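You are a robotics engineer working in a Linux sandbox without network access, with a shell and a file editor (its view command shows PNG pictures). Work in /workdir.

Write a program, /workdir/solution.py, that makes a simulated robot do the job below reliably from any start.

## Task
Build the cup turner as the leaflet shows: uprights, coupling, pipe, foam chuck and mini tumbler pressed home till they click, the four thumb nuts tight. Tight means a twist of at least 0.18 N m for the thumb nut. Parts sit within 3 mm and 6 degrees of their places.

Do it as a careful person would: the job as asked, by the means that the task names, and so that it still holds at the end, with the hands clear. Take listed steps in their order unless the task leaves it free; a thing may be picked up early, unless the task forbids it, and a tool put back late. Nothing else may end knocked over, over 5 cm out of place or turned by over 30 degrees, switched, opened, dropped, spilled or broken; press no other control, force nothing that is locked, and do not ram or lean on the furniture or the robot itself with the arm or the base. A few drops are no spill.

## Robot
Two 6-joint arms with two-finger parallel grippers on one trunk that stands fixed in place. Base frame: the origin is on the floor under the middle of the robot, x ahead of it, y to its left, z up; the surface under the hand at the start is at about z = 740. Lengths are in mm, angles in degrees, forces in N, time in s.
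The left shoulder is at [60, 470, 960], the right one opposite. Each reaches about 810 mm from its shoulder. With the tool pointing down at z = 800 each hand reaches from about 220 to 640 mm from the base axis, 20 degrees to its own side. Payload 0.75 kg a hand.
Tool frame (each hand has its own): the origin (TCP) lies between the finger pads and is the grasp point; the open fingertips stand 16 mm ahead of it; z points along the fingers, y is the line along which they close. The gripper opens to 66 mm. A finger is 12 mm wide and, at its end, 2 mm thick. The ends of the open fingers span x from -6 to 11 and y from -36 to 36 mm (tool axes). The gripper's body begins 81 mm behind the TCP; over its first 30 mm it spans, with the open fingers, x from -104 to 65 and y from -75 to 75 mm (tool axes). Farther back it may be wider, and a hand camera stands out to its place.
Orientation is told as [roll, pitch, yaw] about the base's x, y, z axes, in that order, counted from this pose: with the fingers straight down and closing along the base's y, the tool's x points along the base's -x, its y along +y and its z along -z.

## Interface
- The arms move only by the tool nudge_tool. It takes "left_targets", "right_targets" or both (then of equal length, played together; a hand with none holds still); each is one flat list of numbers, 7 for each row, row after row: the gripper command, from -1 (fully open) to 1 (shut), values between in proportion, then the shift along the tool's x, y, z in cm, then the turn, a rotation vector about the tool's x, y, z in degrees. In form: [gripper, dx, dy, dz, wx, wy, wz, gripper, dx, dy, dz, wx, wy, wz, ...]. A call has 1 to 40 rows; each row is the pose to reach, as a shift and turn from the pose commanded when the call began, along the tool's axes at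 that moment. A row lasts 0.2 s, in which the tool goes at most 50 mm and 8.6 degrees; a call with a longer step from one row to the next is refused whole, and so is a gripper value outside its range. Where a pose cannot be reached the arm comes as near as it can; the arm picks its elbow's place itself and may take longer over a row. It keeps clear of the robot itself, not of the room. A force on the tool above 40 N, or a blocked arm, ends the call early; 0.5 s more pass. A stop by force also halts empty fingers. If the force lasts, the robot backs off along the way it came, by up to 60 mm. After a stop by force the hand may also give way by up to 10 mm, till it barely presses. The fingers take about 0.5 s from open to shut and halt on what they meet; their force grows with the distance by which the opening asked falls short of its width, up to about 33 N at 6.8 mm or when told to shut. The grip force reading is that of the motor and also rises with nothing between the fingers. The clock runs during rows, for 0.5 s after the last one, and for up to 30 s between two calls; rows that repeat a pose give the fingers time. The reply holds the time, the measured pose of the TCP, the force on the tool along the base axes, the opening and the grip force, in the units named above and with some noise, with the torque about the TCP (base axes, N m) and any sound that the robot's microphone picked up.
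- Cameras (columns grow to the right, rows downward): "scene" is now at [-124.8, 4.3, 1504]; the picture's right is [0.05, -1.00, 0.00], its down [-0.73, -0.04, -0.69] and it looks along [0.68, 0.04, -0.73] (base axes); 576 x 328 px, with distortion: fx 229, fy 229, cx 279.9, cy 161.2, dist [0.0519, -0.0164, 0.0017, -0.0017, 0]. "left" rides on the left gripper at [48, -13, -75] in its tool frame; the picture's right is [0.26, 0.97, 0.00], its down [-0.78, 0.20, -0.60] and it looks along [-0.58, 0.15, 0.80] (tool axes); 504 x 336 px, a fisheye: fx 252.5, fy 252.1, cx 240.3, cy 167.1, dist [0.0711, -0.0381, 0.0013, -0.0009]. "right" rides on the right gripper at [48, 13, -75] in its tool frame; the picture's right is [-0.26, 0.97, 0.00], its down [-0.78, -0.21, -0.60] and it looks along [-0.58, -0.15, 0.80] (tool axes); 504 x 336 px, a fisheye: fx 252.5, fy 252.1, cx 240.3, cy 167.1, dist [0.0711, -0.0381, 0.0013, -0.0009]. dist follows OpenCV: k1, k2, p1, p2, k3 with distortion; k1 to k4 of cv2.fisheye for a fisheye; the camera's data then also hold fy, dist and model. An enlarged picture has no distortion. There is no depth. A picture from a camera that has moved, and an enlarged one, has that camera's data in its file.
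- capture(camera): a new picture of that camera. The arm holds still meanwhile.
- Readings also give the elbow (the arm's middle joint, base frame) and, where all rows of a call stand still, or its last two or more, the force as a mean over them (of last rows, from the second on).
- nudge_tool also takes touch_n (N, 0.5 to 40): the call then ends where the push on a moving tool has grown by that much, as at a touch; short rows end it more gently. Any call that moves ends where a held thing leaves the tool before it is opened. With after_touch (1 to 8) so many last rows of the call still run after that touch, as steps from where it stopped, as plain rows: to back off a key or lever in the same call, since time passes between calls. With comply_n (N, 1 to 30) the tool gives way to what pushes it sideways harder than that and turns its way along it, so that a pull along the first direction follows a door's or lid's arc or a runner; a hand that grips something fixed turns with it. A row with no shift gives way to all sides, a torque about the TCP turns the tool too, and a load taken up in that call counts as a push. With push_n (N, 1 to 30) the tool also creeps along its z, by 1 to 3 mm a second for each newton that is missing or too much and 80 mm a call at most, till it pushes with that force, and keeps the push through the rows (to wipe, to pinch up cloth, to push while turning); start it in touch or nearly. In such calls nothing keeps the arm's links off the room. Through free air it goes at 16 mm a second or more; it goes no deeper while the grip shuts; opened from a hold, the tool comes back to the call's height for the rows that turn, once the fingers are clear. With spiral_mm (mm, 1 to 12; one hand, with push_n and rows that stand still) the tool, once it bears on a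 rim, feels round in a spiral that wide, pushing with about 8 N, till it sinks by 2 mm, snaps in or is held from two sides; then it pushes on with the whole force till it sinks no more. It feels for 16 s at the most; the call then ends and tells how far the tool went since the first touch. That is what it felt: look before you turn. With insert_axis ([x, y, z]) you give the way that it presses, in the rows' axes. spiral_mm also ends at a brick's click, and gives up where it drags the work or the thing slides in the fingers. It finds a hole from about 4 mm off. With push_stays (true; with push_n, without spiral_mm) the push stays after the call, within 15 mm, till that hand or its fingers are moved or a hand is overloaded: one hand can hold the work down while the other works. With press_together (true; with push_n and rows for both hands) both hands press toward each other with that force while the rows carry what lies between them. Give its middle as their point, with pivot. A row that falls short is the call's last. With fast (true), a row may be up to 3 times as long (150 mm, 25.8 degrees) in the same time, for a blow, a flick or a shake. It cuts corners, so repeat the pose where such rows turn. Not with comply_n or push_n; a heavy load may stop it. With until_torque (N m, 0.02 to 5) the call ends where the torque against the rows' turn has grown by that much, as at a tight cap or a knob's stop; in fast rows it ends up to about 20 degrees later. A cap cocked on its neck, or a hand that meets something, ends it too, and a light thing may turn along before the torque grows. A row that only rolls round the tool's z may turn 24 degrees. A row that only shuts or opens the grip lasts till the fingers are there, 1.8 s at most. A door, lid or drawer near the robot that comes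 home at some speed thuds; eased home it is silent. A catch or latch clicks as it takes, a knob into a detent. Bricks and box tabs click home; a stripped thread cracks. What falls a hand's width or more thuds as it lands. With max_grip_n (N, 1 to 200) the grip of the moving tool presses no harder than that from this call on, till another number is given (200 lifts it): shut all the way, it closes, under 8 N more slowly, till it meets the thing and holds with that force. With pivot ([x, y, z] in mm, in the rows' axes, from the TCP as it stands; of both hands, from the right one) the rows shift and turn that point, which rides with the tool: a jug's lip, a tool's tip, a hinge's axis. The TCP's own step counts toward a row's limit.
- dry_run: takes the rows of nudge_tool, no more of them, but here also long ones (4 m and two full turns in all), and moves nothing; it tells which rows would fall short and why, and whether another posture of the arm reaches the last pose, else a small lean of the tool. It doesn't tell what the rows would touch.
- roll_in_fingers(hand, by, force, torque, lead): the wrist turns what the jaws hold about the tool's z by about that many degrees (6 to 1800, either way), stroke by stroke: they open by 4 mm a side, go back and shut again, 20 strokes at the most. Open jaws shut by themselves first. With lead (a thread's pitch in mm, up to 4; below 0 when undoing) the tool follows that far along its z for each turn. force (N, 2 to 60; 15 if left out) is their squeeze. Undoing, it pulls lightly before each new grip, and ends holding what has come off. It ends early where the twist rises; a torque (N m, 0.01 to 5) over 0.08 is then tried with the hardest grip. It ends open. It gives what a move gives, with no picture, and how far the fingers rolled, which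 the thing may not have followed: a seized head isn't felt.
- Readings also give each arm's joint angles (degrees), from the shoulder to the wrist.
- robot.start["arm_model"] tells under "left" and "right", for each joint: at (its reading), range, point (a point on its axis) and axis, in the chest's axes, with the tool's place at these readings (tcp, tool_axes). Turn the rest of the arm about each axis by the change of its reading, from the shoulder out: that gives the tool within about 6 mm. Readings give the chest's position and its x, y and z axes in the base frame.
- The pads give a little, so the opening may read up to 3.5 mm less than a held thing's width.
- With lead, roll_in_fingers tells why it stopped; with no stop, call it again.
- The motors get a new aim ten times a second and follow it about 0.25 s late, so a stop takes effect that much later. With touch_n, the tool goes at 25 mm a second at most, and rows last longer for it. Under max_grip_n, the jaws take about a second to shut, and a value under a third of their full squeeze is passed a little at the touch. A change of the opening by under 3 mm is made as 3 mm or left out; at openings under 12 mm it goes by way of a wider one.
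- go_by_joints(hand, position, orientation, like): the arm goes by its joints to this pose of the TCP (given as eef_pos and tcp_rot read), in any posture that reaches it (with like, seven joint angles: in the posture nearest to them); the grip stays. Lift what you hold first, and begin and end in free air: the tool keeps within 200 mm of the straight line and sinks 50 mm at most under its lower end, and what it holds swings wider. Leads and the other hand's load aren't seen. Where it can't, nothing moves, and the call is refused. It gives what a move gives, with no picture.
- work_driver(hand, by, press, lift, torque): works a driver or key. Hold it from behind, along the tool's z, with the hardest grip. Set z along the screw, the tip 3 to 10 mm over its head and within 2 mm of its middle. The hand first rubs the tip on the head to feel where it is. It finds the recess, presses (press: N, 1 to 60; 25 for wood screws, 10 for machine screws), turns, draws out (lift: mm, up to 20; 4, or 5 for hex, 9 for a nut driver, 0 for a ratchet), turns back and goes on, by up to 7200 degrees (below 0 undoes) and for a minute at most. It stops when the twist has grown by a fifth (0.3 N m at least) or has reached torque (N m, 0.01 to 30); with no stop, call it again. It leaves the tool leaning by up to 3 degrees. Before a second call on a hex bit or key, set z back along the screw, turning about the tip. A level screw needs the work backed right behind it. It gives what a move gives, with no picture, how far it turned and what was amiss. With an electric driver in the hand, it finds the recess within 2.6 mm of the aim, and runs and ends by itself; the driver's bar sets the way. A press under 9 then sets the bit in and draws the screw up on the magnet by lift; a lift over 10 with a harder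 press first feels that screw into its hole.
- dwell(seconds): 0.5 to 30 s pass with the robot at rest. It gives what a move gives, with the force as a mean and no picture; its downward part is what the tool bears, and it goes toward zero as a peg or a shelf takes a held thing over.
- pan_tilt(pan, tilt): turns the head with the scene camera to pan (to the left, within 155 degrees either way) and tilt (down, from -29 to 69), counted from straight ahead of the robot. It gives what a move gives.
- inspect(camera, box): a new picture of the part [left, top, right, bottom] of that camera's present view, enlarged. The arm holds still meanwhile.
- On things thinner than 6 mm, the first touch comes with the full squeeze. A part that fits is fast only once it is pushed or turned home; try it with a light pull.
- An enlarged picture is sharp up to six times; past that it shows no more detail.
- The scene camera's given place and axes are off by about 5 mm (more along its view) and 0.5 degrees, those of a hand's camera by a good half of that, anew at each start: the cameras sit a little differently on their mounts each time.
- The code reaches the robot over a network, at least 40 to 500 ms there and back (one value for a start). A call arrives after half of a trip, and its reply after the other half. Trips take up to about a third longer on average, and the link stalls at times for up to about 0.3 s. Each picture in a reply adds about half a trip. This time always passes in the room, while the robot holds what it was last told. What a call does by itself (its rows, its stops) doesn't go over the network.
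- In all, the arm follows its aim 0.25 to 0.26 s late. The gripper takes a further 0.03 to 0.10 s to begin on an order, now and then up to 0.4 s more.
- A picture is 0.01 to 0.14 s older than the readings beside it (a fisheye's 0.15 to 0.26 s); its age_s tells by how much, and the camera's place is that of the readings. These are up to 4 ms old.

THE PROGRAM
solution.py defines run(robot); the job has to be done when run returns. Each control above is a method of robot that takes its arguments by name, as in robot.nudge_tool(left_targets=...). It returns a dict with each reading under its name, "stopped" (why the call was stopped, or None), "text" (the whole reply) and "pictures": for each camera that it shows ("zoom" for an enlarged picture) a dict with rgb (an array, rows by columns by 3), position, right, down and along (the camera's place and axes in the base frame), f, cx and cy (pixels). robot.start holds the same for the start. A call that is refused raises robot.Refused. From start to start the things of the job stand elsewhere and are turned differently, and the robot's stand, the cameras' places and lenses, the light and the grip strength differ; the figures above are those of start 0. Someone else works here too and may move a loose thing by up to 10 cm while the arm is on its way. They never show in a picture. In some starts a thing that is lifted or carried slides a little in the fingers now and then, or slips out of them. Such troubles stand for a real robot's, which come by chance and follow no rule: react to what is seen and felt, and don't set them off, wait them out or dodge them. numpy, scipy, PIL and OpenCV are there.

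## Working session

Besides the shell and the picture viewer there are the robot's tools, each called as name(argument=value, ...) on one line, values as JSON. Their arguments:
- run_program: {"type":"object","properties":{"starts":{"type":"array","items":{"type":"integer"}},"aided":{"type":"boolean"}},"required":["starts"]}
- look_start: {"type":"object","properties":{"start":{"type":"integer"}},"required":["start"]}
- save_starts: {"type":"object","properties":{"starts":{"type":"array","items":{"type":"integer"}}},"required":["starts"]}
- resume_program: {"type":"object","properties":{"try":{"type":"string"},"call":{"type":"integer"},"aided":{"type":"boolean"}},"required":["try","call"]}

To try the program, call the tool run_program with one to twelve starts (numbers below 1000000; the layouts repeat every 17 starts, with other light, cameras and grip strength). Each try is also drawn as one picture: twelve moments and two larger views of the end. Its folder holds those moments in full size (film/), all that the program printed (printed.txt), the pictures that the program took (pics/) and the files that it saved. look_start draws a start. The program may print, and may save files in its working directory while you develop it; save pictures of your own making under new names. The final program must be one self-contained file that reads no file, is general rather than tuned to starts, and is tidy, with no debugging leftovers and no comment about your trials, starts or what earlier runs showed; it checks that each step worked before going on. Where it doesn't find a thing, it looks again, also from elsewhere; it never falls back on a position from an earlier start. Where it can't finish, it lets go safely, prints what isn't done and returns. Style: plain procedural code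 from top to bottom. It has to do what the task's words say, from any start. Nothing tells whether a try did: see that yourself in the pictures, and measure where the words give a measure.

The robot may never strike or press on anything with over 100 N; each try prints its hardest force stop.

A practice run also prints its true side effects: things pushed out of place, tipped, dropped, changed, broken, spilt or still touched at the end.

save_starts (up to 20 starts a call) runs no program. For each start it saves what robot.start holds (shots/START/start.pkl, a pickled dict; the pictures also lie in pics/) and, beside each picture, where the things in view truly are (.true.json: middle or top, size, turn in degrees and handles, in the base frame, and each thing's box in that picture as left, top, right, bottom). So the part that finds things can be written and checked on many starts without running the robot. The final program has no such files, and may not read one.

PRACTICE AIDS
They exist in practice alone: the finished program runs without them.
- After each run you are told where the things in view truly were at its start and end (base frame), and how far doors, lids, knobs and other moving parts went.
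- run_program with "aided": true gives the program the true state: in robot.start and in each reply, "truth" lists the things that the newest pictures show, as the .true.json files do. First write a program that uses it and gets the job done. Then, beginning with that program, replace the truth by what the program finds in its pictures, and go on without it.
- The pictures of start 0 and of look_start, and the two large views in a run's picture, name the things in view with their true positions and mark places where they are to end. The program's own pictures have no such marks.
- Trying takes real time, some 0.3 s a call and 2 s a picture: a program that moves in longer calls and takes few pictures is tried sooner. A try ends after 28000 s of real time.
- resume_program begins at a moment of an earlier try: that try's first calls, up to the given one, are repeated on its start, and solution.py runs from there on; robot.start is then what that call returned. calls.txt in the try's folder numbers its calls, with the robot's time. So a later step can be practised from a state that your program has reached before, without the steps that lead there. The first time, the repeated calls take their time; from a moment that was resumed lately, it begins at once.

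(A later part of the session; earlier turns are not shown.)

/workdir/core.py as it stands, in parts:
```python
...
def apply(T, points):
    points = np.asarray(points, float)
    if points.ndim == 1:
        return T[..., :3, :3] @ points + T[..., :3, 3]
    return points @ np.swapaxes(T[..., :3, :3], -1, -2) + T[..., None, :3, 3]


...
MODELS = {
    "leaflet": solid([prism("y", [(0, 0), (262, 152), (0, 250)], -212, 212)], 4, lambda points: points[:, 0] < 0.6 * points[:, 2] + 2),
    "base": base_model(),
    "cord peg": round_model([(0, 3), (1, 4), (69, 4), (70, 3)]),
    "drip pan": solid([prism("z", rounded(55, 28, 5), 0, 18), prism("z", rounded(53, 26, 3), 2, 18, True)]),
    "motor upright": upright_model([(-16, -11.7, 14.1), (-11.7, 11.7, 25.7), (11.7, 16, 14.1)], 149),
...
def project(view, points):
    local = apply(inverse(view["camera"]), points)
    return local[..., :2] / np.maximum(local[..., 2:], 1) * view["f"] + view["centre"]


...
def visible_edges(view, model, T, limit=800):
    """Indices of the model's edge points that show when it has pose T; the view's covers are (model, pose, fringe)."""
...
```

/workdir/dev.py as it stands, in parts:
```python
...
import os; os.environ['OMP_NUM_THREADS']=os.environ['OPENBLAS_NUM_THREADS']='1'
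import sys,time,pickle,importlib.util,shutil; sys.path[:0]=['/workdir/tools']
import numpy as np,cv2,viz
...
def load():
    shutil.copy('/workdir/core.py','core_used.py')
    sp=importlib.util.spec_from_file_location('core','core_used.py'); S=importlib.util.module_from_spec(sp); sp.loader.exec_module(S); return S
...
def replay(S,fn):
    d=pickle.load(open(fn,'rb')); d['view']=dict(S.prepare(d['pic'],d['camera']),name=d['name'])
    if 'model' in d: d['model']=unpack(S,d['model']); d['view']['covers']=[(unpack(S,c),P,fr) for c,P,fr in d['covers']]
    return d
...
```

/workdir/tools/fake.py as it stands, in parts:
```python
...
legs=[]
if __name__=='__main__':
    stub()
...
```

run_program(starts=[19,24,22,38])

```text
start 19: the program ran to its end; ended at 2341 s after 1070 calls; force stops 0; side effects: kit tumbler is still touched; kit board b is still touched; kit foam is still touched; picture: runs/035_start19/film.png
truly, at the start (base frame, mm): turner base middle [455.0, 74.0, 753.0], turned 14.0 degrees; motor clamp middle [393.0, 484.0, 767.0], turned -86.0 degrees; thick washer middle [301.0, 478.0, 760.0], turned 94.0 degrees; thick washer middle [305.0, 424.0, 760.0], turned 94.0 degrees; pipe clamp middle [398.0, 412.0, 760.0], turned -86.0 degrees; thick washer middle [309.0, 370.0, 760.0], turned 94.0 degrees; thick washer middle [313.0, 317.0, 760.0], turned 94.0 degrees; gear motor middle [523.0, 343.0, 777.0], turned -177.0 degrees; drip pan middle [397.0, -200.0, 758.0], turned -90.0 degrees; cord peg middle [397.0, -306.0, 786.0], turned 90.0 degrees; cord peg middle [397.0, -342.0, 786.0], turned 90.0 degrees; motor upright middle [513.0, 492.0, 823.0], turned -86.0 degrees; thumb nut middle [327.0, -169.0, 762.0], turned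 90.0 degrees; thumb nut middle [335.0, -234.0, 759.0], turned -80.0 degrees; pipe upright middle [518.0, 420.0, 816.0], turned -86.0 degrees; thumb nut middle [327.0, -277.0, 762.0], turned 90.0 degrees
truly, at the end (base frame, mm): turner base middle [266.0, 40.0, 751.0], turned -98.0 degrees; motor clamp middle [274.0, 164.0, 858.0], turned -98.0 degrees; thick washer middle [312.0, 158.0, 881.0], turned 76.0 degrees; thick washer middle [234.0, 169.0, 875.0], turned 79.0 degrees; pipe clamp middle [259.0, 48.0, 850.0], turned -97.0 degrees; thick washer middle [298.0, 43.0, 866.0], turned 109.0 degrees; thick washer middle [219.0, 53.0, 860.0], turned 94.0 degrees; gear motor middle [274.0, 154.0, 841.0], turned -24.0 degrees; drip pan middle [252.0, -46.0, 768.0], turned -97.0 degrees; cord peg middle [317.0, 100.0, 783.0], turned 161.0 degrees; cord peg middle [223.0, 112.0, 777.0], turned -166.0 degrees; motor upright middle [277.0, 164.0, 819.0], turned -98.0 degrees; thumb nut middle [312.0, 159.0, 890.0], turned 27.0 degrees; thumb nut middle [218.0, 53.0, 871.0], turned 122.0 degrees; pipe upright middle [262.0, 48.0, 811.0], turned -97.0 degrees; thumb nut middle [298.0, 43.0, 875.0], turned 24.0 degrees
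thumb nut is not home.
[477 997s] Setback: the thumb nut is not home.
[500 1044s] Setback: the thumb nut is not home.
[718 1496s] Setback: the thumb nut is not home.
[748 1564s] Setback: the thumb nut is not where it was.
[759 1588s] Setback: the thumb nut is not where it was.
[776 1622s] Setback: the thumb nut is not where it was.
[793 1655s] Setback: the thumb nut is not where it was.
[912 2014s] Setback: the thumb nut does not get tight.
[912 2014s] FAILED seat 17 thumb nut it failed 5 times
[917 2026s] Setback: the foam chuck is not where it was.
[932 2056s] Setback: the tumbler is not where it was.
[943 2078s] Setback: the foam chuck is not where it was.
[954 2098s] Setback: the foam chuck is not where it was.
[965 2116s] Setback: the foam chuck is not where it was.
[965 2116s] FAILED seat 18 foam chuck it failed 5 times
[969 2125s] Setback: the tumbler is not where it was.
[996 2178s] Setback: the base is not where it was.
[1020 2234s] Setback: the base was not found.
[1041 2280s] Setback: the base was not found.
[1064 2329s] Setback: the base was not found.
[1064 2329s] FAILED seat 19 tumbler it failed 5 times
[1070 2340s] Traceback (most recent call last):
  File "/workdir/dev.py", line 101, in drive
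    try: S.persist(S.next_step,S.SEATS[k:],tries=5)
         ~~~~~~~~~^^^^^^^^^^^^^^^^^^^^^^^^^^^^^^^^^
  File "/workdir/runs/035_start19/core_used.py", line 2130, in persist
    raise Setback(f"it failed {tries} times")
core.Setback: it failed 5 times

During handling of the above exception, another exception occurred:

Traceback (most recent call last):
  File "/workdir/dev.py", line 106, in drive
    for h in S.HANDS: step(h)
                      ~~~~^^^
  File "/workdir/runs/035_start19/core_used.py", line 1640, in put_away
    set_down(hand, place, tool)
    ~~~~~~~~^^^^^^^^^^^^^^^^^^^
  File "/workdir/runs/035_start19/core_used.py", line 1627, in set_down
    settle(hand, shift(4 * Z) @ tool, apply(thing["in hand"], MODELS[thing["kind"]]["middle"]), Z, 1.5, 1.2)
    ~~~~~~^^^^^^^^^^^^^^^^^^^^^^^^^^^^^^^^^^^^^^^^^^^^^^^^^^^^^^^^^^^^^^^^^^^^^^^^^^^^^^^^^^^^^^^^^^^^^^^^^^
  File "/workdir/dev.py", line 71, in settle
    n=st['calls']; se(h,T,p,*a); log('  settle',st['calls']-n,S.step_between(T,S.tool_pose(h),p))
                   ~~^^^^^^^^^^
  File "/workdir/runs/035_start19/core_used.py", line 705, in settle
    raise Setback("something is in the hand's way")
core.Setback: something is in the hand's way

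END 1070 2340.4 owed 0 real 3019 cpu 380

start 24: the program ran to its end; ended at 3234 s after 1452 calls; force stops 1, the hardest at 54 N; side effects: kit foam on the floor; picture: runs/035_start24/film.png
truly, at the start (base frame, mm): turner base middle [527.0, -2.0, 753.0], turned 63.0 degrees; motor clamp middle [529.0, 363.0, 767.0], turned -95.0 degrees; thick washer middle [423.0, 391.0, 760.0], turned 90.0 degrees; thick washer middle [423.0, 337.0, 760.0], turned 90.0 degrees; pipe clamp middle [515.0, 318.0, 760.0], turned -90.0 degrees; thick washer middle [423.0, 283.0, 760.0], turned 90.0 degrees; thick washer middle [423.0, 229.0, 760.0], turned 90.0 degrees; gear motor middle [635.0, 241.0, 777.0], turned 179.0 degrees; drip pan middle [497.0, -300.0, 758.0], turned -90.0 degrees; cord peg middle [497.0, -406.0, 786.0], turned 90.0 degrees; cord peg middle [497.0, -442.0, 786.0], turned 90.0 degrees; motor upright middle [641.0, 524.0, 756.0], turned -130.0 degrees; thumb nut middle [402.0, -237.0, 757.0], turned -40.0 degrees; thumb nut middle [442.0, -321.0, 759.0], turned -162.0 degrees; pipe upright middle [635.0, 318.0, 816.0], turned -90.0 degrees; thumb nut middle [398.0, -372.0, 757.0], turned 3.0 degrees
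truly, at the end (base frame, mm): turner base middle [434.0, -141.0, 753.0], turned -89.0 degrees; motor clamp middle [432.0, -17.0, 859.0], turned -89.0 degrees; thick washer middle [472.0, -16.0, 879.0], turned 106.0 degrees; thick washer middle [393.0, -17.0, 879.0], turned 109.0 degrees; pipe clamp middle [436.0, 488.0, 751.0], turned 0.0 degrees; thick washer middle [473.0, -133.0, 843.0], turned 32.0 degrees; thick washer middle [394.0, -134.0, 843.0], turned 91.0 degrees; gear motor middle [432.0, -26.0, 841.0], turned -179.0 degrees; drip pan middle [435.0, -226.0, 770.0], turned -87.0 degrees; cord peg middle [385.0, -76.0, 781.0], turned 128.0 degrees; motor upright middle [433.0, -16.0, 820.0], turned 91.0 degrees; thumb nut middle [473.0, -16.0, 888.0], turned -42.0 degrees; thumb nut middle [393.0, -17.0, 888.0], turned -171.0 degrees; pipe upright middle [434.0, -133.0, 813.0], turned -90.0 degrees; thumb nut middle [474.0, -133.0, 874.0], turned 61.0 degrees; thumb nut middle [394.0, -134.0, 874.0], turned -119.0 degrees
[154 339s] Setback: the motor upright is not where it was.
[179 398s] Setback: the motor upright is not where it was.
[208 462s] Setback: the motor upright is not where it was.
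[234 522s] Setback: the motor upright is not where it was.
[456 985s] Setback: the thumb nut is not home.
[475 1024s] Setback: the thumb nut is not home.
[495 1065s] Setback: the thumb nut is not home.
[590 1313s] Setback: the thumb nut is not home.
[610 1353s] Setback: the thumb nut is not home.
[632 1395s] Setback: the thumb nut is not home.
[652 1436s] Setback: the thumb nut is not home.
[745 1624s] Setback: the move was stopped: stopped in row 8 (left hand): the force on the tool passed its limit at 54 N (the readings are from after the stop); the commanded pose is now the measured one.
[758 1650s] Setback: the base is not where it was.
[778 1698s] Setback: the base was not found.
[798 1743s] Setback: the base was not found.
[819 1790s] Setback: the base was not found.
[819 1790s] FAILED seat 13 pipe clamp it failed 5 times
[827 1806s] Setback: the base was not found.
[894 1957s] Setback: the washer is not where it was.
[903 1967s] Setback: no grip on the washer leads to its place.
[905 1976s] Setback: no grip on the washer leads to its place.
[907 1980s] Setback: no grip on the washer leads to its place.
[907 1980s] FAILED seat 14 washer it failed 5 times
[941 2044s] Setback: no grip on the thumb nut leads to its place.
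[959 2090s] Setback: the thumb nut is not where it was.
[970 2110s] Setback: the thumb nut is not where it was.
[1061 2354s] Setback: the move was stopped: stopped in row 2 (right hand): the held thing left the tool; the commanded pose is now the measured one.
[1067 2368s] Setback: the foam chuck is not where it was.
[1124 2473s] Setback: no grip on the foam chuck leads to its place.
[1138 2527s] Setback: no grip on the foam chuck leads to its place.
[1153 2589s] Setback: no grip on the foam chuck leads to its place.
[1153 2589s] FAILED seat 18 foam chuck it failed 5 times
[1271 2837s] Setback: the tumbler is not where it was.
[1321 2948s] Setback: the tumbler is not where it was.
[1370 3055s] Setback: the tumbler is not where it was.
[1410 3150s] Setback: the tumbler is not where it was.
[1448 3228s] Setback: the tumbler was not found.
[1448 3228s] FAILED seat 19 tumbler it failed 5 times
END 1452 3233.4 owed 0 real 4270 cpu 675

start 22: the program ran to its end; ended at 820 s after 448 calls; force stops 0; side effects: none; picture: runs/035_start22/film.png
truly, at the start (base frame, mm): turner base middle [532.0, 120.0, 753.0], turned -91.0 degrees; motor clamp middle [536.0, 542.0, 767.0], turned -176.0 degrees; thick washer middle [423.0, 541.0, 760.0], turned 90.0 degrees; thick washer middle [423.0, 487.0, 760.0], turned 90.0 degrees; pipe clamp middle [515.0, 468.0, 760.0], turned -90.0 degrees; thick washer middle [423.0, 433.0, 760.0], turned 90.0 degrees; thick washer middle [423.0, 379.0, 760.0], turned 90.0 degrees; gear motor middle [635.0, 391.0, 777.0], turned 179.0 degrees; drip pan middle [504.0, -145.0, 758.0], turned -94.0 degrees; cord peg middle [497.0, -251.0, 786.0], turned 86.0 degrees; cord peg middle [495.0, -286.0, 786.0], turned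 86.0 degrees; motor upright middle [635.0, 540.0, 823.0], turned -90.0 degrees; thumb nut middle [411.0, -100.0, 757.0], turned -148.0 degrees; thumb nut middle [432.0, -163.0, 762.0], turned 86.0 degrees; pipe upright middle [635.0, 468.0, 816.0], turned -90.0 degrees; thumb nut middle [455.0, -316.0, 749.0], turned -82.0 degrees
truly, at the end (base frame, mm): turner base middle [411.0, 103.0, 753.0], turned -89.0 degrees; motor clamp middle [536.0, 542.0, 767.0], turned -176.0 degrees; thick washer middle [423.0, 541.0, 760.0], turned 90.0 degrees; thick washer middle [423.0, 487.0, 760.0], turned 90.0 degrees; pipe clamp middle [515.0, 468.0, 760.0], turned -90.0 degrees; thick washer middle [423.0, 433.0, 760.0], turned 90.0 degrees; thick washer middle [423.0, 379.0, 760.0], turned 90.0 degrees; gear motor middle [559.0, 279.0, 765.0], turned 82.0 degrees; drip pan middle [412.0, 18.0, 770.0], turned -89.0 degrees; cord peg middle [458.0, 170.0, 781.0], turned 91.0 degrees; cord peg middle [362.0, 169.0, 781.0], turned -161.0 degrees; motor upright middle [409.0, 228.0, 820.0], turned -89.0 degrees; thumb nut middle [411.0, -100.0, 757.0], turned -148.0 degrees; thumb nut middle [432.0, -163.0, 762.0], turned 86.0 degrees; pipe upright middle [411.0, 111.0, 813.0], turned -89.0 degrees; thumb nut middle [455.0, -316.0, 749.0], turned -82.0 degrees
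[200 363s] Setback: the move was stopped: stopped in row 5 (left hand): the held thing left the tool; the commanded pose is now the measured one.
[262 478s] Setback: the motor is not where it was.
[323 588s] Setback: the motor is not where it was.
[384 701s] Setback: the motor is not where it was.
[445 812s] Setback: the motor is not where it was.
[445 812s] FAILED seat 5 motor it failed 5 times
END 448 819.9 owed 0 real 1232 cpu 327

start 38: the program ran to its end; ended at 3808 s after 2080 calls; force stops 0; side effects: kit foam on the floor; picture: runs/035_start38/film.png
truly, at the start (base frame, mm): turner base middle [539.0, 2.0, 753.0], turned 104.0 degrees; motor clamp middle [461.0, 403.0, 767.0], turned -90.0 degrees; thick washer middle [369.0, 404.0, 760.0], turned 90.0 degrees; thick washer middle [369.0, 350.0, 760.0], turned 90.0 degrees; pipe clamp middle [461.0, 331.0, 760.0], turned -90.0 degrees; thick washer middle [369.0, 296.0, 760.0], turned 90.0 degrees; thick washer middle [369.0, 242.0, 760.0], turned 90.0 degrees; gear motor middle [581.0, 255.0, 777.0], turned 179.0 degrees; drip pan middle [466.0, -307.0, 758.0], turned -100.0 degrees; cord peg middle [449.0, -411.0, 786.0], turned 80.0 degrees; cord peg middle [443.0, -447.0, 786.0], turned 80.0 degrees; motor upright middle [581.0, 404.0, 823.0], turned -90.0 degrees; thumb nut middle [402.0, -265.0, 762.0], turned 80.0 degrees; thumb nut middle [393.0, -318.0, 762.0], turned 80.0 degrees; pipe upright middle [581.0, 332.0, 816.0], turned -90.0 degrees; thumb nut middle [384.0, -371.0, 762.0], turned 80.0 degrees
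truly, at the end (base frame, mm): turner base middle [348.0, 27.0, 753.0], turned -91.0 degrees; motor clamp middle [351.0, 151.0, 859.0], turned -92.0 degrees; thick washer middle [390.0, 151.0, 879.0], turned 88.0 degrees; thick washer middle [311.0, 153.0, 879.0], turned 41.0 degrees; pipe clamp middle [348.0, 36.0, 852.0], turned -92.0 degrees; thick washer middle [388.0, 34.0, 865.0], turned 26.0 degrees; thick washer middle [369.0, 242.0, 760.0], turned 91.0 degrees; gear motor middle [351.0, 143.0, 841.0], turned -177.0 degrees; drip pan middle [347.0, -59.0, 770.0], turned -91.0 degrees; cord peg middle [301.0, 94.0, 781.0], turned 164.0 degrees; cord peg middle [442.0, -447.0, 786.0], turned 81.0 degrees; motor upright middle [351.0, 152.0, 820.0], turned -91.0 degrees; thumb nut middle [391.0, 151.0, 888.0], turned -105.0 degrees; thumb nut middle [311.0, 153.0, 888.0], turned -167.0 degrees; pipe upright middle [348.0, 35.0, 813.0], turned -92.0 degrees; thumb nut middle [388.0, 34.0, 874.0], turned -120.0 degrees
[70 171s] Setback: the move was stopped: stopped in row 15 (left hand): the arm was blocked; the commanded pose is now the measured one.
[77 186s] Setback: the base is not where it was.
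[212 393s] Setback: the base could not be brought within reach.
[337 593s] Setback: the base could not be brought within reach.
[342 605s] Setback: the base is not where it was.
[342 605s] FAILED seat 0 cord peg it failed 5 times
[344 608s] Setback: the base was not found.
[625 1139s] Setback: the thumb nut is not home.
[644 1174s] Setback: the thumb nut is not home.
[665 1216s] Setback: the thumb nut is not home.
[754 1439s] Setback: the thumb nut is not home.
[777 1481s] Setback: the thumb nut is not home.
[796 1518s] Setback: the thumb nut is not home.
[958 1814s] Setback: no grip on the washer leads to its place.
[1074 1988s] Setback: the base could not be brought within reach.
[1190 2169s] Setback: the base could not be brought within reach.
[1307 2350s] Setback: the base could not be brought within reach.
[1427 2548s] Setback: the base could not be brought within reach.
[1427 2548s] FAILED seat 15 washer it failed 5 times
[1504 2741s] Setback: the thumb nut is not home.
[1526 2782s] Setback: the thumb nut is not home.
[1546 2822s] Setback: the thumb nut is not home.
[1683 3115s] Setback: the move was stopped: stopped in row 2 (right hand): the held thing left the tool; the commanded pose is now the measured one.
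[1689 3127s] Setback: the foam chuck is not where it was.
[1743 3208s] Setback: the foam chuck is not where it was.
[1797 3298s] Setback: the foam chuck is not where it was.
[1851 3378s] Setback: no grip on the foam chuck leads to its place.
[1851 3378s] FAILED seat 18 foam chuck it failed 5 times
[1961 3582s] Setback: the tumbler is not home.
[1967 3599s] Setback: the tumbler is not where it was.
[2002 3662s] Setback: the tumbler was not found.
[2038 3724s] Setback: the tumbler is not where it was.
[2075 3794s] Setback: the tumbler is not where it was.
[2075 3794s] FAILED seat 19 tumbler it failed 5 times
END 2080 3808.3 owed 0 real 5014 cpu 548
```

```bash
cd /workdir; grep -v "settle\|roll " runs/035_start22/log.txt | sed -n '/SEAT 3/,$p' | cut -c1-220 | head -90
```

```text
[141 270s] === SEAT 3 motor upright
[141 270s] station [407.1 102.4 739.9] base [407.1 102.4 739.9] -90
[141 270s] PLAN motor upright left w 32 firm here tcp [639.8 537.9 835. ] z [0.0, -0.0, -1.0] x [-1.0, 0.01, -0.0] 0.1s
[144 279s]   #106 motor upright left sc 0.63 su 1 [-2.7 -0.2  0.5  0.2 -0.2 -0.2] 0.3s
[148 285s]   shut tcp [637.1 537.8 836.2] F [-6.5 -1.  -0.3] M [-0.02, -0.12, 0.0] w 31.2 g 32.8
[149 287s] PLAN motor upright left w 32 firm seat tcp [409.5 227.4 832. ] z [-0.0, -0.0, -1.0] x [-1.0, -0.0, 0.0] 0.1s
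[151 291s]   #107 base+ left sc 0.60 su 1 [-0.2 -1.  -0.7 -0.1 -0.3  0.4] 0.4s
[152 291s]   #108 base+ scene sc 0.71 su 0 [ 0.4  0.3 -0.5  0.   0.2 -0. ] 0.4s
[152 291s]   #110 motor upright left+scene sc 0.50 su 11 [-1.9 -0.3 -2.8 -0.5 -2.2  0.6] 0.6s
[152 291s]   #112 motor upright left+scene sc 0.50 su 2 [-2.  -0.3 -3.  -0.5 -2.1  0.5] 0.9s
[155 296s]   #113 base+ left sc 0.63 su 0 [-0.2  0.2 -0.4 -0.  -0.1 -0.1] 0.2s
[156 296s]   #114 base+ scene sc 0.71 su 0 [ 0.4  0.2 -0.5  0.   0.2  0. ] 0.5s
[156 296s]   #116 motor upright left+scene sc 0.52 su 0 [ 0.2  0.1 -0.5  0.3 -0.1  0. ] 0.8s
[156 296s]   #118 motor upright left+scene sc 0.51 su 0 [ 0.   0.1 -0.1  0.1  0.  -0. ] 1.1s
[157 300s]   push n2 f0 miss [ 0.5 -0.  -0.  -0.  -0.1  0.2] tcp [410.9 226.6 847.2] F [ 1.3 -1.   0.4]
[158 301s]   push n2 f0 miss [ 0.4 -0.1  0.1 -0.1  0.  -0.1] tcp [411.  226.7 842.3] F [0.8 0.4 1.5]
[159 302s]   push n2 f0 miss [ 0.  -0.1  0.   0.1 -0.1 -0. ] tcp [410.5 226.4 837.3] F [ 1.6 -0.5  2. ]
[160 303s]   push n2 f0 miss [ 0.2  0.6  2.6 -0.2  0.  -0.1] tcp [410.8 227.5 834.9] F [-2.5  1.4  6.9]
[161 305s]   push n2 f0 miss [ 1.8  0.   4.5 -0.3 -0.4 -0.1] tcp [411.9 227.1 834.4] F [ 0.7  0.1 14.9]
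[162 306s]   push n1 f4 miss [ 1.9  0.   2.8 -0.1 -0.2 -0. ] tcp [412.3 226.8 834.7] F [-3.9  3.3  5.7]
[163 307s]   push n2 f8 miss [ 1.9 -0.1  2.2 -0.1 -0.3  0.1] tcp [412.2 226.7 834.4] F [ 1.4 -0.2 13.2]
[164 308s]   >> nudge_tool None ['heard: snap']
[164 308s]   push n1 f12 miss [ 1.8 -0.2  2.3 -0.1 -0.3  0. ] tcp [412.1 226.6 834.2] F [ 2.4  1.7 16.8]
[165 309s]   work_in left 0.4 tcp [410.9 227.  833.9] F [-3.6  3.  -2.6] M [-0.18, -0.22, -0.02] w 31.2 g 33.8
[167 312s] SAVED 4 real 445 cpu 71 {'real_nudge_tool': 289, 'n_nudge_tool': 111, 'real_pan_tilt': 2, 'n_pan_tilt': 1, 'real_capture': 1, 'n_capture': 1, 'real_inspect': 81, 'n_inspect': 54}
[167 312s] === SEAT 4 pipe upright
[167 312s] station [406.9 101.4 739.9] base [406.9 101.4 739.9] -90
[167 312s] PLAN pipe upright left w 20 firm here tcp [635.7 465.7 835.3] z [0.26, 0.0, -0.97] x [-0.97, 0.01, -0.26] 0.2s
[169 316s]   #119 pipe upright left sc 0.62 su 1 [-1.9 -0.1  0.7 -0.2 -0.2 -0.5] 0.4s
[172 321s]   shut tcp [633.5 465.2 836.7] F [-0.8 -0.1 -0.2] M [-0.02, -0.04, -0.02] w 19.2 g 32.6
[173 322s] PLAN pipe upright left w 20 firm seat tcp [406.2 109.4 833.5] z [0.26, 0.0, -0.97] x [-0.97, -0.01, -0.26] 0.2s
[175 327s]   #120 base+ left sc 0.57 su 1 [ 0.6  1.5  0.1  0.2 -0.1  0.1] 0.4s
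[176 327s]   #121 base+ scene sc 0.64 su 1 [ 0.  -1.6 -0.4  0.   0.2 -0.1] 0.4s
[176 327s]   #123 pipe upright left+scene sc 0.60 su 1 [-0.3  0.   0.1  0.5 -0.4 -0.1] 0.4s
[181 334s]   #124 base+ left sc 0.56 su 0 [-0.2 -0.6  0.2  0.2  0.1 -0.1] 0.6s
[182 334s]   #125 base+ scene sc 0.62 su 1 [ 0.2 -1.2 -0.4  0.1  0.2  0.1] 0.5s
[182 334s]   #127 pipe upright left+scene sc 0.60 su 0 [-0.2  0.1  0.1  0.2  0.3  0.2] 0.7s
[182 334s]   #129 pipe upright left+scene sc 0.60 su 0 [-0.2  0.1  0.1  0.2  0.2  0.2] 1.0s
[183 338s]   push n2 f0 miss [ 0.7  0.8 -0.7 -0.  -0.3  0.1] tcp [407.7 111.5 843.7] F [ 0.1 -1.3  1.5]
[184 339s]   push n2 f0 miss [-0.  -0.5  0.2 -0.   0.  -0.3] tcp [407.3 110.3 838.9] F [-3.2  3.5  1.4]
[185 340s]   push n2 f0 miss [ 0.5  0.   0.2 -0.  -0.2  0.2] tcp [407.6 110.8 834.1] F [-1.5  0.6  2. ]
[186 341s]   push n2 f0 miss [ 1.1 -0.6  4.6 -0.1 -0.3 -0.2] tcp [408.1 110.3 833.7] F [-1.3  0.4 10.5]
[187 342s]   push n1 f4 miss [ 1.1 -0.7  2.5 -0.2 -0.3 -0.1] tcp [408.1 110.3 833.7] F [ 0.2 -0.5 12. ]
[188 343s]   push n1 f8 miss [ 1.  -0.6  2.5 -0.2 -0.3  0.2] tcp [408.  110.4 833.7] F [-2.   2.3 12. ]
[189 344s]   push n1 f12 miss [ 1.  -0.5  2.4 -0.1 -0.3  0.2] tcp [408.  110.4 833.6] F [-1.5  2.6 12.7]
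[190 345s]   >> nudge_tool None ['heard: snap']
[190 345s]   push n1 f16 miss [ 0.7 -0.5  1.5 -0.1 -0.2 -0. ] tcp [407.8 110.4 832.6] F [-0.2 -0.8 16.4]
[191 346s]   work_in left -0.1 tcp [407.6 110.2 832.8] F [ 0.  -0.6 -0.5] M [0.28, 0.06, 0.02] w 19.2 g 32.9
[193 349s] SAVED 5 real 494 cpu 77 {'real_nudge_tool': 324, 'n_nudge_tool': 132, 'real_pan_tilt': 2, 'n_pan_tilt': 1, 'real_capture': 1, 'n_capture': 1, 'real_inspect': 88, 'n_inspect': 59}
[193 349s] === SEAT 5 motor
[193 349s] station [407.4 102.9 739.9] base [407.4 102.9 739.9] -90
[193 349s] PLAN motor left w 22 firm here tcp [630.8 398.1 801.8] z [0.26, -0.0, -0.97] x [-0.97, 0.01, -0.26] 0.4s
[195 354s]   #130 motor left sc 0.58 su 3 [-0.4  1.2  1.7  0.2 -0.1  0.4] 0.3s
[198 358s]   shut tcp [630.7 399.1 803.2] F [2.3 0.2 0.3] M [0.09, 0.13, 0.02] w 21.3 g 33.2
[199 360s] PLAN motor left w 22 firm seat tcp [409.8 227.9 866.8] z [0.0, 0.0, -1.0] x [-1.0, -0.01, -0.0] 0.4s
[200 363s]   >> nudge_tool stopped in row 5 (left hand): the held thing left the tool; the commanded pose is now the measured one ['stopped in row 5 (left hand): the held thing left the tool; the commanded pose is now th
[200 363s] PRINT Setback: the move was stopped: stopped in row 5 (left hand): the held thing left the tool; the commanded pose is now the measured one.
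[205 370s]   #131 left tray scene sc 0.93 su 2 [-0.9  0.1 -0.1 -0.   0.1  0.1] 0.3s
[206 370s]   #132 right tray scene sc 0.87 su 0 [-1.   0.8  0.1 -0.   0.   0.2] 0.4s
[210 370s]   #133 search motor scene sc 0.19 su 2 ov 0.08 [408.5 363.3 772.9] up [0.99, 0.0, -0.15] 1.4s
[211 370s]   #134 search motor scene sc 0.16 su 0 ov 0.27 [592.3 363.5 773.7] up [1.0, -0.0, 0.02] 1.3s
[212 370s]   #135 search motor scene sc 0.32 su 0 ov 0.08 [622.4 390.4 775.4] up [0.72, -0.02, -0.69] 1.2s
[213 370s]   #136 search motor scene sc 0.16 su 0 ov 0.20 [410.9 493.7 773.3] up [1.0, 0.0, -0.05] 1.4s
[214 370s]   #137 search motor scene sc 0.21 su 1 ov 0.31 [387.1 506.3 765.5] up [0.73, 0.05, -0.69] 1.2s
[215 370s]   #138 search motor scene sc 0.24 su 0 ov 0.28 [388.5 454.5 765.7] up [0.7, 0.03, -0.71] 1.1s
[218 385s]   #139 search motor left sc 0.00 su 0 ov 0.25 [634.  558.5 776.3] up [0.69, 0.0, -0.72] 0.9s
[219 385s]   #140 search motor left sc 0.00 su 0 ov 0.24 [644.9 504.5 785.9] up [1.0, 0.0, 0.0] 0.9s
[220 385s]   #141 search motor left sc 0.00 su 0 ov -0.06 [524.3 381.1 773.4] up [1.0, 0.0, 0.0] 1.1s
[221 385s]   #142 search motor left sc 0.00 su 0 ov 0.19 [481.2 352.  765.8] up [0.69, 0.0, -0.72] 1.1s
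[222 385s]   #143 search motor left sc 0.26 su 2 ov 0.19 [641.9 375.4 781.9] up [0.79, -0.05, -0.6] 1.0s
[223 385s]   #144 search motor left sc 0.00 su 0 ov 0.20 [556.6 733.2 764.9] up [1.0, 0.0, 0.0] 0.6s
[227 400s]   #145 search motor left sc 0.00 su 0 ov 0.29 [726.1 186.2 764.9] up [1.0, 0.0, 0.0] 0.9s
[228 400s]   #146 search motor left sc 0.00 su 0 ov 0.15 [567.  266.  764.9] up [1.0, 0.0, 0.0] 1.0s
[229 400s]   #147 search motor left sc 0.00 su 0 ov 0.19 [688.3 272.1 764.9] up [1.0, 0.0, 0.0] 0.7s
[230 400s]   #148 search motor left sc 0.00 su 0 ov 0.15 [351.5 393.8 756.8] up [0.69, 0.0, -0.72] 0.4s
[231 400s]   #149 search motor left sc 0.00 su 0 ov 0.12 [583.9 361.2 773.4] up [1.0, 0.0, 0.0] 0.9s
[232 400s]   #150 search motor left sc 0.31 su 1 ov 0.28 [ 610.6 -105.7  770.4] up [0.69, -0.06, -0.73] 1.1s
[236 412s]   #151 search motor right sc 0.13 su 0 ov 0.21 [ 444.9 -111.7  777.6] up [1.0, -0.01, -0.03] 1.1s
[237 412s]   #152 search motor right sc 0.08 su 0 ov 0.23 [ 620.4 -189.1  765.9] up [0.68, -0.03, -0.73] 1.2s
[238 412s]   #153 search motor right sc 0.12 su 0 ov 0.21 [ 542.2 -101.8  773.3] up [1.0, -0.01, -0.05] 1.6s
[239 412s]   #154 search motor right sc 0.46 su 0 ov 0.05 [ 477.  -256.1  786.8] up [1.0, -0.0, -0.01] 1.2s
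[240 412s]   #155 search motor right sc 0.17 su 0 ov 0.07 [ 424.9 -176.3  773.3] up [1.0, -0.01, -0.06] 1.2s
[241 412s]   #156 search motor right sc 0.25 su 1 ov -0.09 [ 498.6 -235.2  786.5] up [1.0, -0.0, 0.01] 1.5s
[245 429s]   #157 search motor left sc 0.00 su 0 ov 0.26 [492.2 500.3 765.8] up [0.69, 0.0, -0.72] 1.0s
[246 429s]   #158 search motor left sc 0.11 su 0 ov 0.20 [479.3 364.6 773.5] up [1.0, -0.02, 0.04] 1.5s
[247 429s]   #159 search motor left sc 0.10 su 0 ov 0.11 [531.6 378.2 791.2] up [1.0, 0.0, -0.02] 1.4s
[248 429s]   #160 search motor left sc 0.20 su 0 ov 0.08 [621.9 397.7 780.9] up [0.72, 0.02, -0.69] 1.5s
[249 429s]   #161 search motor left sc 0.00 su 0 ov 0.24 [557.6 605.9 764.9] up [1.0, 0.0, 0.0] 0.9s
[250 429s]   #162 search motor left sc 0.33 su 1 ov -0.01 [628.5 475.1 784.7] up [1.0, 0.01, -0.06] 1.2s
[254 447s]   #163 search motor right sc 0.26 su 0 ov 0.00 [ 472.1 -300.   785.8] up [1.0, -0.0, -0.05] 1.6s
```

```bash
cd /workdir; cat tools/mont.py; ls runs/035_start22 | head -30; python3 tools/mont.py /tmp/m.jpg 3 0.7 runs/035_start22/ov/{130,133,135,145,146,143}.jpg; cat runs/035_start22/calls.txt | sed -n 196,202p | cut -c1-400
```

```text
import sys,cv2,numpy as np
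# mont.py out cols scale files...
out,cols,sc=sys.argv[1],int(sys.argv[2]),float(sys.argv[3])
ims=[cv2.imread(f) for f in sys.argv[4:]]
ims=[cv2.resize(i,None,fx=sc,fy=sc,interpolation=cv2.INTER_CUBIC if sc>1 else cv2.INTER_AREA) for i in ims]
for i,f in zip(ims,sys.argv[4:]): cv2.putText(i,f.split('/')[-1][:-4],(3,12),0,0.4,(0,255,255),1)
h=max(i.shape[0] for i in ims);w=max(i.shape[1] for i in ims)
rows=(len(ims)+cols-1)//cols
m=np.zeros((rows*h,cols*w,3),np.uint8)
for k,i in enumerate(ims): m[k//cols*h:k//cols*h+i.shape[0],k%cols*w:k%cols*w+i.shape[1]]=i
cv2.imwrite(out,m)
__pycache__
calls.txt
core_used.py
film
film.png
log.txt
ov
pics
printed.txt
solution.py
state_0.pkl
state_1.pkl
state_2.pkl
state_3.pkl
state_4.pkl
state_5.pkl
196 355.5 s nudge_tool
197 357.1 s nudge_tool
198 358.3 s nudge_tool
199 360.1 s nudge_tool
200 363.2 s nudge_tool
201 364.1 s nudge_tool
202 365.9 s nudge_tool
```

View /tmp/m.jpg

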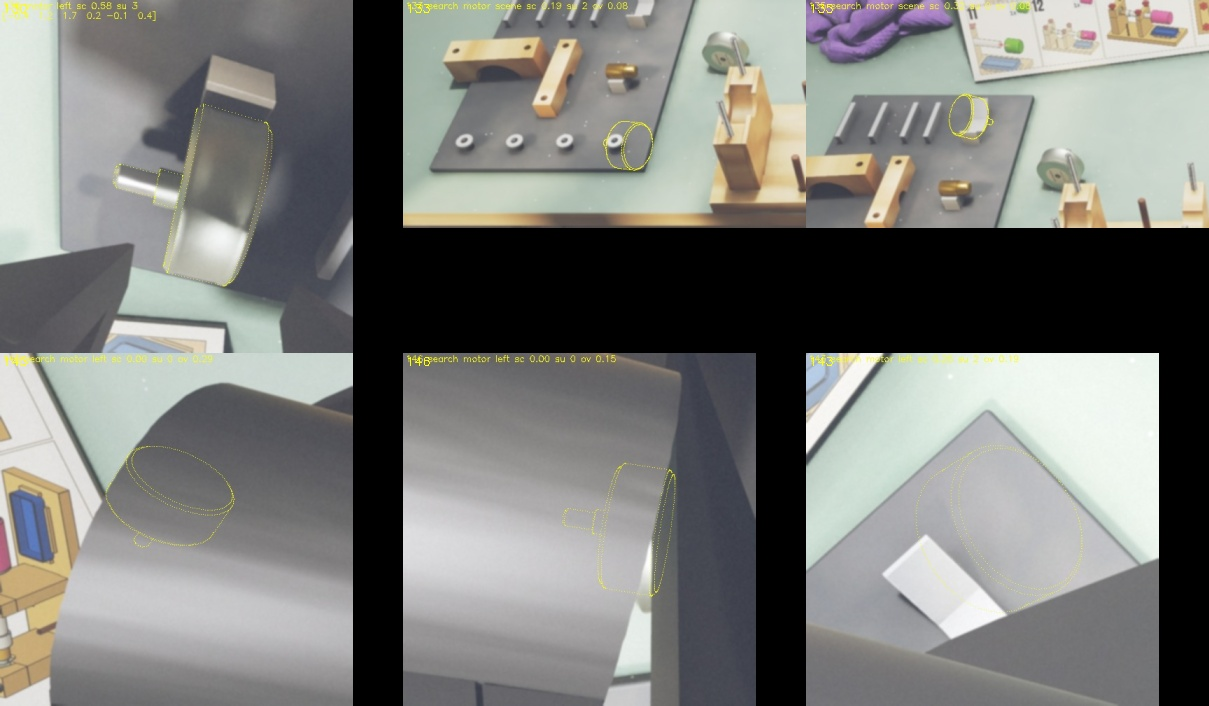

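```bash
cd /workdir; grep -v "settle" runs/035_start19/log.txt | sed -n '/SEAT 9/,/SEAT 10/p' | cut -c1-200 | head -120
```

```text
[277 524s] === SEAT 9 thumb nut
[277 524s] station [312.3  39.7 740.2] base [312.3  39.7 740.2] -90
[277 524s] PLAN thumb nut right w 27 firm here tcp [ 324.4 -171.5  777.2] z [-0.0, 0.0, -1.0] x [-1.0, 0.01, 0.0] 2.2s
[280 534s]   #173 thumb nut right sc 0.74 su 12 [ 0.7 -0.2 -4.  -0.1 -0.3  0.4] 0.5s
[280 534s]   #174 search thumb nut right sc 0.75 su 2 ov 0.54 [ 325.2 -171.7  758.2] up [0.0, 0.0, 1.0] 2.0s
[287 549s]   shut tcp [ 325.1 -171.6  772.5] F [ 0.6  0.4 -0.1] M [-0.01, 0.04, 0.03] w 25.9 g 33.1
[288 551s] PLAN thumb nut right w 27 firm stop tcp [258.8 -35.9 784.6] z [-0.0, -0.0, -1.0] x [-0.87, -0.5, 0.0] 2.6s
[290 556s]   #175 thumb nut right sc 0.56 su 1 [-0.4 -0.5  0.6 -0.3  0.2 -0.2] 0.3s
[290 556s]   #176 thumb nut right sc 0.56 su 0 [-0.4 -0.5  0.6 -0.3  0.2 -0.2] 0.4s
[297 569s] PLAN thumb nut left w 27 firm here tcp [259.9 -36.5 782.8] z [0.0, 0.0, -1.0] x [-0.86, -0.5, -0.0] 0.4s
[300 577s]   #177 thumb nut left sc 0.69 su 3 [-0.3  0.2 -2.   0.3 -0.3  0.1] 0.3s
[308 591s]   shut tcp [260.4 -36.4 781.1] F [-0.2  0.6  0. ] M [-0.1, 0.02, 0.03] w 25.9 g 33.2
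[309 593s] PLAN thumb nut left w 27 firm seat tcp [353.1 164.4 908.2] z [0.0, 0.0, -1.0] x [-0.87, -0.49, -0.0] 1.0s
[311 598s]   #178 base+ left sc 0.62 su 1 [ 0.3  1.5 -0.4  0.   0.2  0. ] 0.7s
[311 598s]   #179 thumb nut left sc 0.55 su 3 [-0.3  0.4  1.3 -0.   0.2 -0.2] 0.2s
[311 598s]   #180 thumb nut left sc 0.55 su 2 [-0.3  0.3  1.3 -0.1  0.2 -0.2] 0.3s
[315 604s]   #181 base+ left sc 0.60 su 0 [ 0.4 -0.2 -0.5  0.1  0.1 -0. ] 0.7s
[315 604s]   #182 thumb nut left sc 0.55 su 0 [-0.  -0.   0.   0.   0.2  0. ] 0.3s
[315 604s]   #183 thumb nut left sc 0.55 su 0 [-0.  -0.   0.   0.   0.2  0. ] 0.4s
[317 608s]   #184 base+ left sc 0.61 su 0 [ 0.3 -0.2 -0.2  0.   0.1  0.1] 0.7s
[317 608s]   #185 thumb nut left sc 0.56 su 0 [ 0.   0.  -0.1  0.2 -0.1  0. ] 0.3s
[317 608s]   #186 thumb nut left sc 0.56 su 0 [ 0.   0.  -0.1  0.3 -0.1  0. ] 0.4s
[318 611s]   push n2 f0 miss [ 0.6  0.7 -0.4  0.2  0.1 -0.1] tcp [354.7 166.  914.6] F [ 0.8 -1.8  2.4]
[319 613s]   push n2 f0 miss [ 0.3 -0.1 -1.3  0.2  0.2  0.1] tcp [354.5 165.2 908.4] F [ 1.2 -0.4  1.4]
[320 614s]   push n2 f0 miss [ 0.4 -0.1  2.2  0.2  0.1  0.1] tcp [354.5 165.2 905.9] F [ 0.3  1.  15.1]
[321 615s]   work_in left 3.2 tcp [354.  165.3 906.1] F [-1.6  3.  -1.7] M [-0.09, -0.09, 0.0] w 25.9 g 32.7
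[322 617s]   roll 20 False j5 -54.9 dq -0.5 twist 0.01 w 25.9 [354.1 165.1 906.5]
[323 620s]   roll 205 False j5 149.8 dq -0.8 twist -0.02 w 25.9 [355.  165.9 906.3]
[325 628s]   roll 299 False j5 149.0 dq -0.9 twist -0.07 w 25.9 [355.4 165.6 906.9]
[327 637s]   roll 299 False j5 148.6 dq -0.8 twist -0.04 w 25.9 [355.9 165.8 906.8]
[329 645s]   roll 300 False j5 148.5 dq -0.9 twist -0.04 w 25.9 [355.5 165.9 906.7]
[331 653s]   roll 301 False j5 149.0 dq -1.0 twist -0.05 w 25.9 [355.6 166.3 906.6]
[333 662s]   roll 299 False j5 148.4 dq -1.1 twist -0.02 w 25.9 [355.9 166.3 906.6]
[335 671s]   roll 300 False j5 148.8 dq -0.5 twist -0.05 w 25.9 [357.7 165.5 907.9]
[337 678s]   >> nudge_tool stopped in row 12 (left hand): the torque grew by the amount asked; the commanded pose is now the measured one ['stopped in row 12 (left hand): the torque grew by the amount
[337 678s]   roll 300 True j5 37.2 dq 0.0 twist 0.13 w 25.9 [357.2 166.3 907.8]
[338 680s]   roll 10 False j5 45.0 dq -2.2 twist -0.25 w 25.9 [357.  166.7 907.6]
[339 681s]   roll 8 False j5 52.8 dq -2.4 twist -0.27 w 25.9 [357.3 166.7 907.5]
[340 682s]   roll 6 False j5 58.0 dq -2.7 twist -0.34 w 25.9 [357.6 166.6 907.4]
[343 686s]   #187 base+ left sc 0.54 su 3 [ 1.9  1.   0.3 -0.1 -0.  -1.2] 0.5s
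[343 686s]   #188 thumb nut left sc 0.75 su 9 [ 0.2 -1.7 -4.3  0.3 -0.5 -9.9] 0.4s
[345 691s]   #189 base+ left sc 0.57 su 1 [ 1.5  0.1 -1.3 -0.  -0.1 -0.1] 0.5s
[345 691s]   #190 thumb nut left sc 0.61 su 2 [  0.4  -0.8  -0.5  -0.4   0.2 -10.5] 0.5s
[347 695s]   #191 base+ left sc 0.60 su 1 [-0.8  0.2  0.7 -0.2 -0.1  0. ] 0.5s
[347 695s]   #192 thumb nut left sc 0.72 su 8 [  1.7  -0.2  -3.3   0.1   0.7 -10.2] 0.5s
[347 695s]   look_in_seat False 0.75 [-1.6 -1.4 -4.4  0.1 -0.6 -9.9]
[347 695s] PRINT Setback: the thumb nut is not home.
[350 702s] PLAN thumb nut left w 27 firm here tcp [358.2 164.3 899.7] z [0.01, 0.0, -1.0] x [-0.95, -0.31, -0.01] 0.7s
[352 706s]   #193 thumb nut left sc 0.74 su 1 [ 1.5  2.8  0.2  0.1  0.1 -0.1] 0.5s
[358 717s]   shut tcp [359.8 167.3 901.1] F [-0.1 -0.6 -0.1] M [-0.09, 0.11, 0.03] w 25.9 g 32.9
[358 717s] PLAN thumb nut left w 27 firm seat tcp [359.1 166.4 909.2] z [-0.0, -0.0, -1.0] x [-0.88, -0.48, 0.0] 0.8s
[359 717s]   #194 base+ left sc 0.63 su 1 [-0.1  1.2  0.2 -0.1 -0.   0.2] 0.6s
[359 717s]   #195 thumb nut left sc 0.64 su 5 [-0.2  0.6  1.1 -0.1  0.2  0.2] 0.4s
[360 721s]   work_in left -2.9 tcp [359.9 167.3 901.1] F [ 0.4 -0.1 -0.9] M [0.03, 0.05, 0.02] w 25.9 g 33.6
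[361 722s]   >> nudge_tool stopped in row 3 (left hand): the torque grew by the amount asked; the commanded pose is now the measured one ['stopped in row 3 (left hand): the torque grew by the amount a
[361 722s]   roll 20 True j5 -60.6 dq 0.0 twist 0.28 w 25.9 [360.1 167.3 901. ]
[362 724s]   roll 10 False j5 -54.2 dq -3.6 twist -0.43 w 25.9 [360.1 167.2 901.1]
[365 727s]   #196 base+ left sc 0.60 su 0 [-0.   0.1  0.1  0.  -0.1 -0. ] 0.6s
[365 727s]   #197 thumb nut left sc 0.72 su 6 [ 1.2  0.2 -4.2  0.3  0.4 -8. ] 0.4s
[367 732s]   #198 base+ left sc 0.60 su 1 [ 1.2 -0.5 -0.7 -0.1  0.1  0.1] 0.5s
[367 732s]   #199 thumb nut left sc 0.64 su 1 [ 0.   0.1 -0.2  1.7 -0.5 -6.6] 0.4s
[369 737s]   #200 base+ left sc 0.57 su 1 [-1.3 -0.3  0.9  0.   0.1  0.3] 0.6s
[369 737s]   #201 thumb nut left sc 0.57 su 1 [-0.1  0.4 -0.6  1.3 -0.6 -5.8] 0.3s
[369 737s]   look_in_seat False 0.72 [ 2.2  0.3 -4.9  0.3  0.1 -8.4]
[369 737s] PRINT Setback: the thumb nut is not home.
[372 745s] PLAN thumb nut left w 27 firm here tcp [360.  167.3 899.9] z [-0.0, 0.01, -1.0] x [-0.98, -0.18, 0.0] 0.8s
[374 749s]   #202 thumb nut left sc 0.76 su 0 [-0.1 -0.   0.3 -0.1 -0.7 -0.1] 0.4s
[382 762s]   shut tcp [359.4 167.  900. ] F [ 2.8 -1.6  0.1] M [0.0, 0.26, 0.0] w 25.9 g 32.9
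[382 762s] PLAN thumb nut left w 27 firm seat tcp [357.7 166.4 908.6] z [-0.0, 0.0, -1.0] x [-0.87, -0.48, 0.0] 0.9s
[383 762s]   #203 base+ left sc 0.68 su 0 [ 0.7  0.9  0.   0.  -0.  -0.1] 0.6s
[383 762s]   #204 thumb nut left sc 0.61 su 1 [0.2 0.2 0.7 0.1 0.3 0.2] 0.4s
[384 766s]   work_in left -3.2 tcp [359.3 167.  900.1] F [ 2.5 -1.9 -0.3] M [-0.03, 0.22, -0.03] w 25.9 g 33.1
[385 768s]   >> nudge_tool stopped in row 3 (left hand): the torque grew by the amount asked; the commanded pose is now the measured one ['stopped in row 3 (left hand): the torque grew by the amount a
[385 768s]   roll 20 True j5 -52.9 dq 0.0 twist 0.42 w 25.9 [359.3 166.9 900.1]
[386 769s]   roll 10 False j5 -47.2 dq -4.3 twist -0.55 w 25.9 [359.1 166.7 900.2]
[389 773s]   #205 base+ left sc 0.55 su 0 [-0.5 -0.2  0.5  0.  -0.1 -0.1] 0.6s
[389 773s]   #206 thumb nut left sc 0.73 su 7 [ 1.3  0.1 -4.4  0.1  0.2 -6.7] 0.4s
[391 778s]   #207 base+ left sc 0.62 su 1 [ 0.7 -0.3 -0.9 -0.1  0.1 -0.1] 0.5s
[391 778s]   #208 thumb nut left sc 0.65 su 2 [ 0.4 -0.9 -0.7 -1.   0.2 -7.9] 0.4s
[393 783s]   #209 base+ left sc 0.60 su 1 [-1.1 -0.3  1.3  0.1  0.1  0.4] 0.7s
[393 783s]   #210 thumb nut left sc 0.55 su 1 [ 0.   0.5 -0.6  1.4 -0.4 -4.2] 0.4s
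[393 783s]   look_in_seat True 0.55 [ 0.2  0.7  0.   1.3 -0.7 -4.2]
[393 783s] SAVED 10 real 1007 cpu 117 {'real_nudge_tool': 716, 'n_nudge_tool': 294, 'real_pan_tilt': 2, 'n_pan_tilt': 1, 'real_capture': 1, 'n_capture': 1, 'real_inspect': 163, 'n_inspect': 97}
[393 783s] === SEAT 10 thumb nut
```

```bash
cd /workdir; cat > /tmp/crop.py <<'E'
import sys,pickle,cv2,numpy as np
sys.path.insert(0,'/workdir'); sys.path.insert(0,'/workdir/tools')
import importlib.util
sp=importlib.util.spec_from_file_location('core','/workdir/core.py'); S=importlib.util.module_from_spec(sp); sp.loader.exec_module(S)
import dev
def crop(fn,model=None,T=None,size=300,k=1.25):
    d=dev.replay(S,fn); v=d['view']; m=model or d.get('model') or S.MODELS[d['kind']]; T=d['fit']['pose'] if T is None else T
    px=S.project(v,S.apply(T,m['hull'])); c=(px.max(0)+px.min(0))/2; h=(px.max(0)-px.min(0)).max()/2*k; s=size/(2*h)
    A=np.array([[s,0,size/2-s*c[0]],[0,s,size/2-s*c[1]]]); raw=cv2.warpAffine(np.ascontiguousarray(d['pic']['rgb'][...,::-1]),A,(size,size),flags=cv2.INTER_CUBIC)
    ov=raw.copy(); kk=S.visible_edges(v,m,T)
    for p in S.project(v,S.apply(T,m['points'][kk])): cv2.circle(ov,tuple(np.round((A@np.r_[p,1])*8).astype(int)),5,(0,255,255),-1,cv2.LINE_AA,3)
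    cv2.putText(raw,fn.split('/')[-1][:-4],(3,12),0,0.45,(0,255,255),1)
    return np.vstack([raw,ov])
if __name__=='__main__':
    cv2.imwrite('/tmp/m.jpg',np.hstack([crop(f'/workdir/runs/{sys.argv[1]}/ov/{int(n):03d}.pkl') for n in sys.argv[2:]]))
E
cp /tmp/crop.py tools/crop.py; python3 /tmp/crop.py 035_start19 173 188 190 192 199
```

```text
(no output)
```

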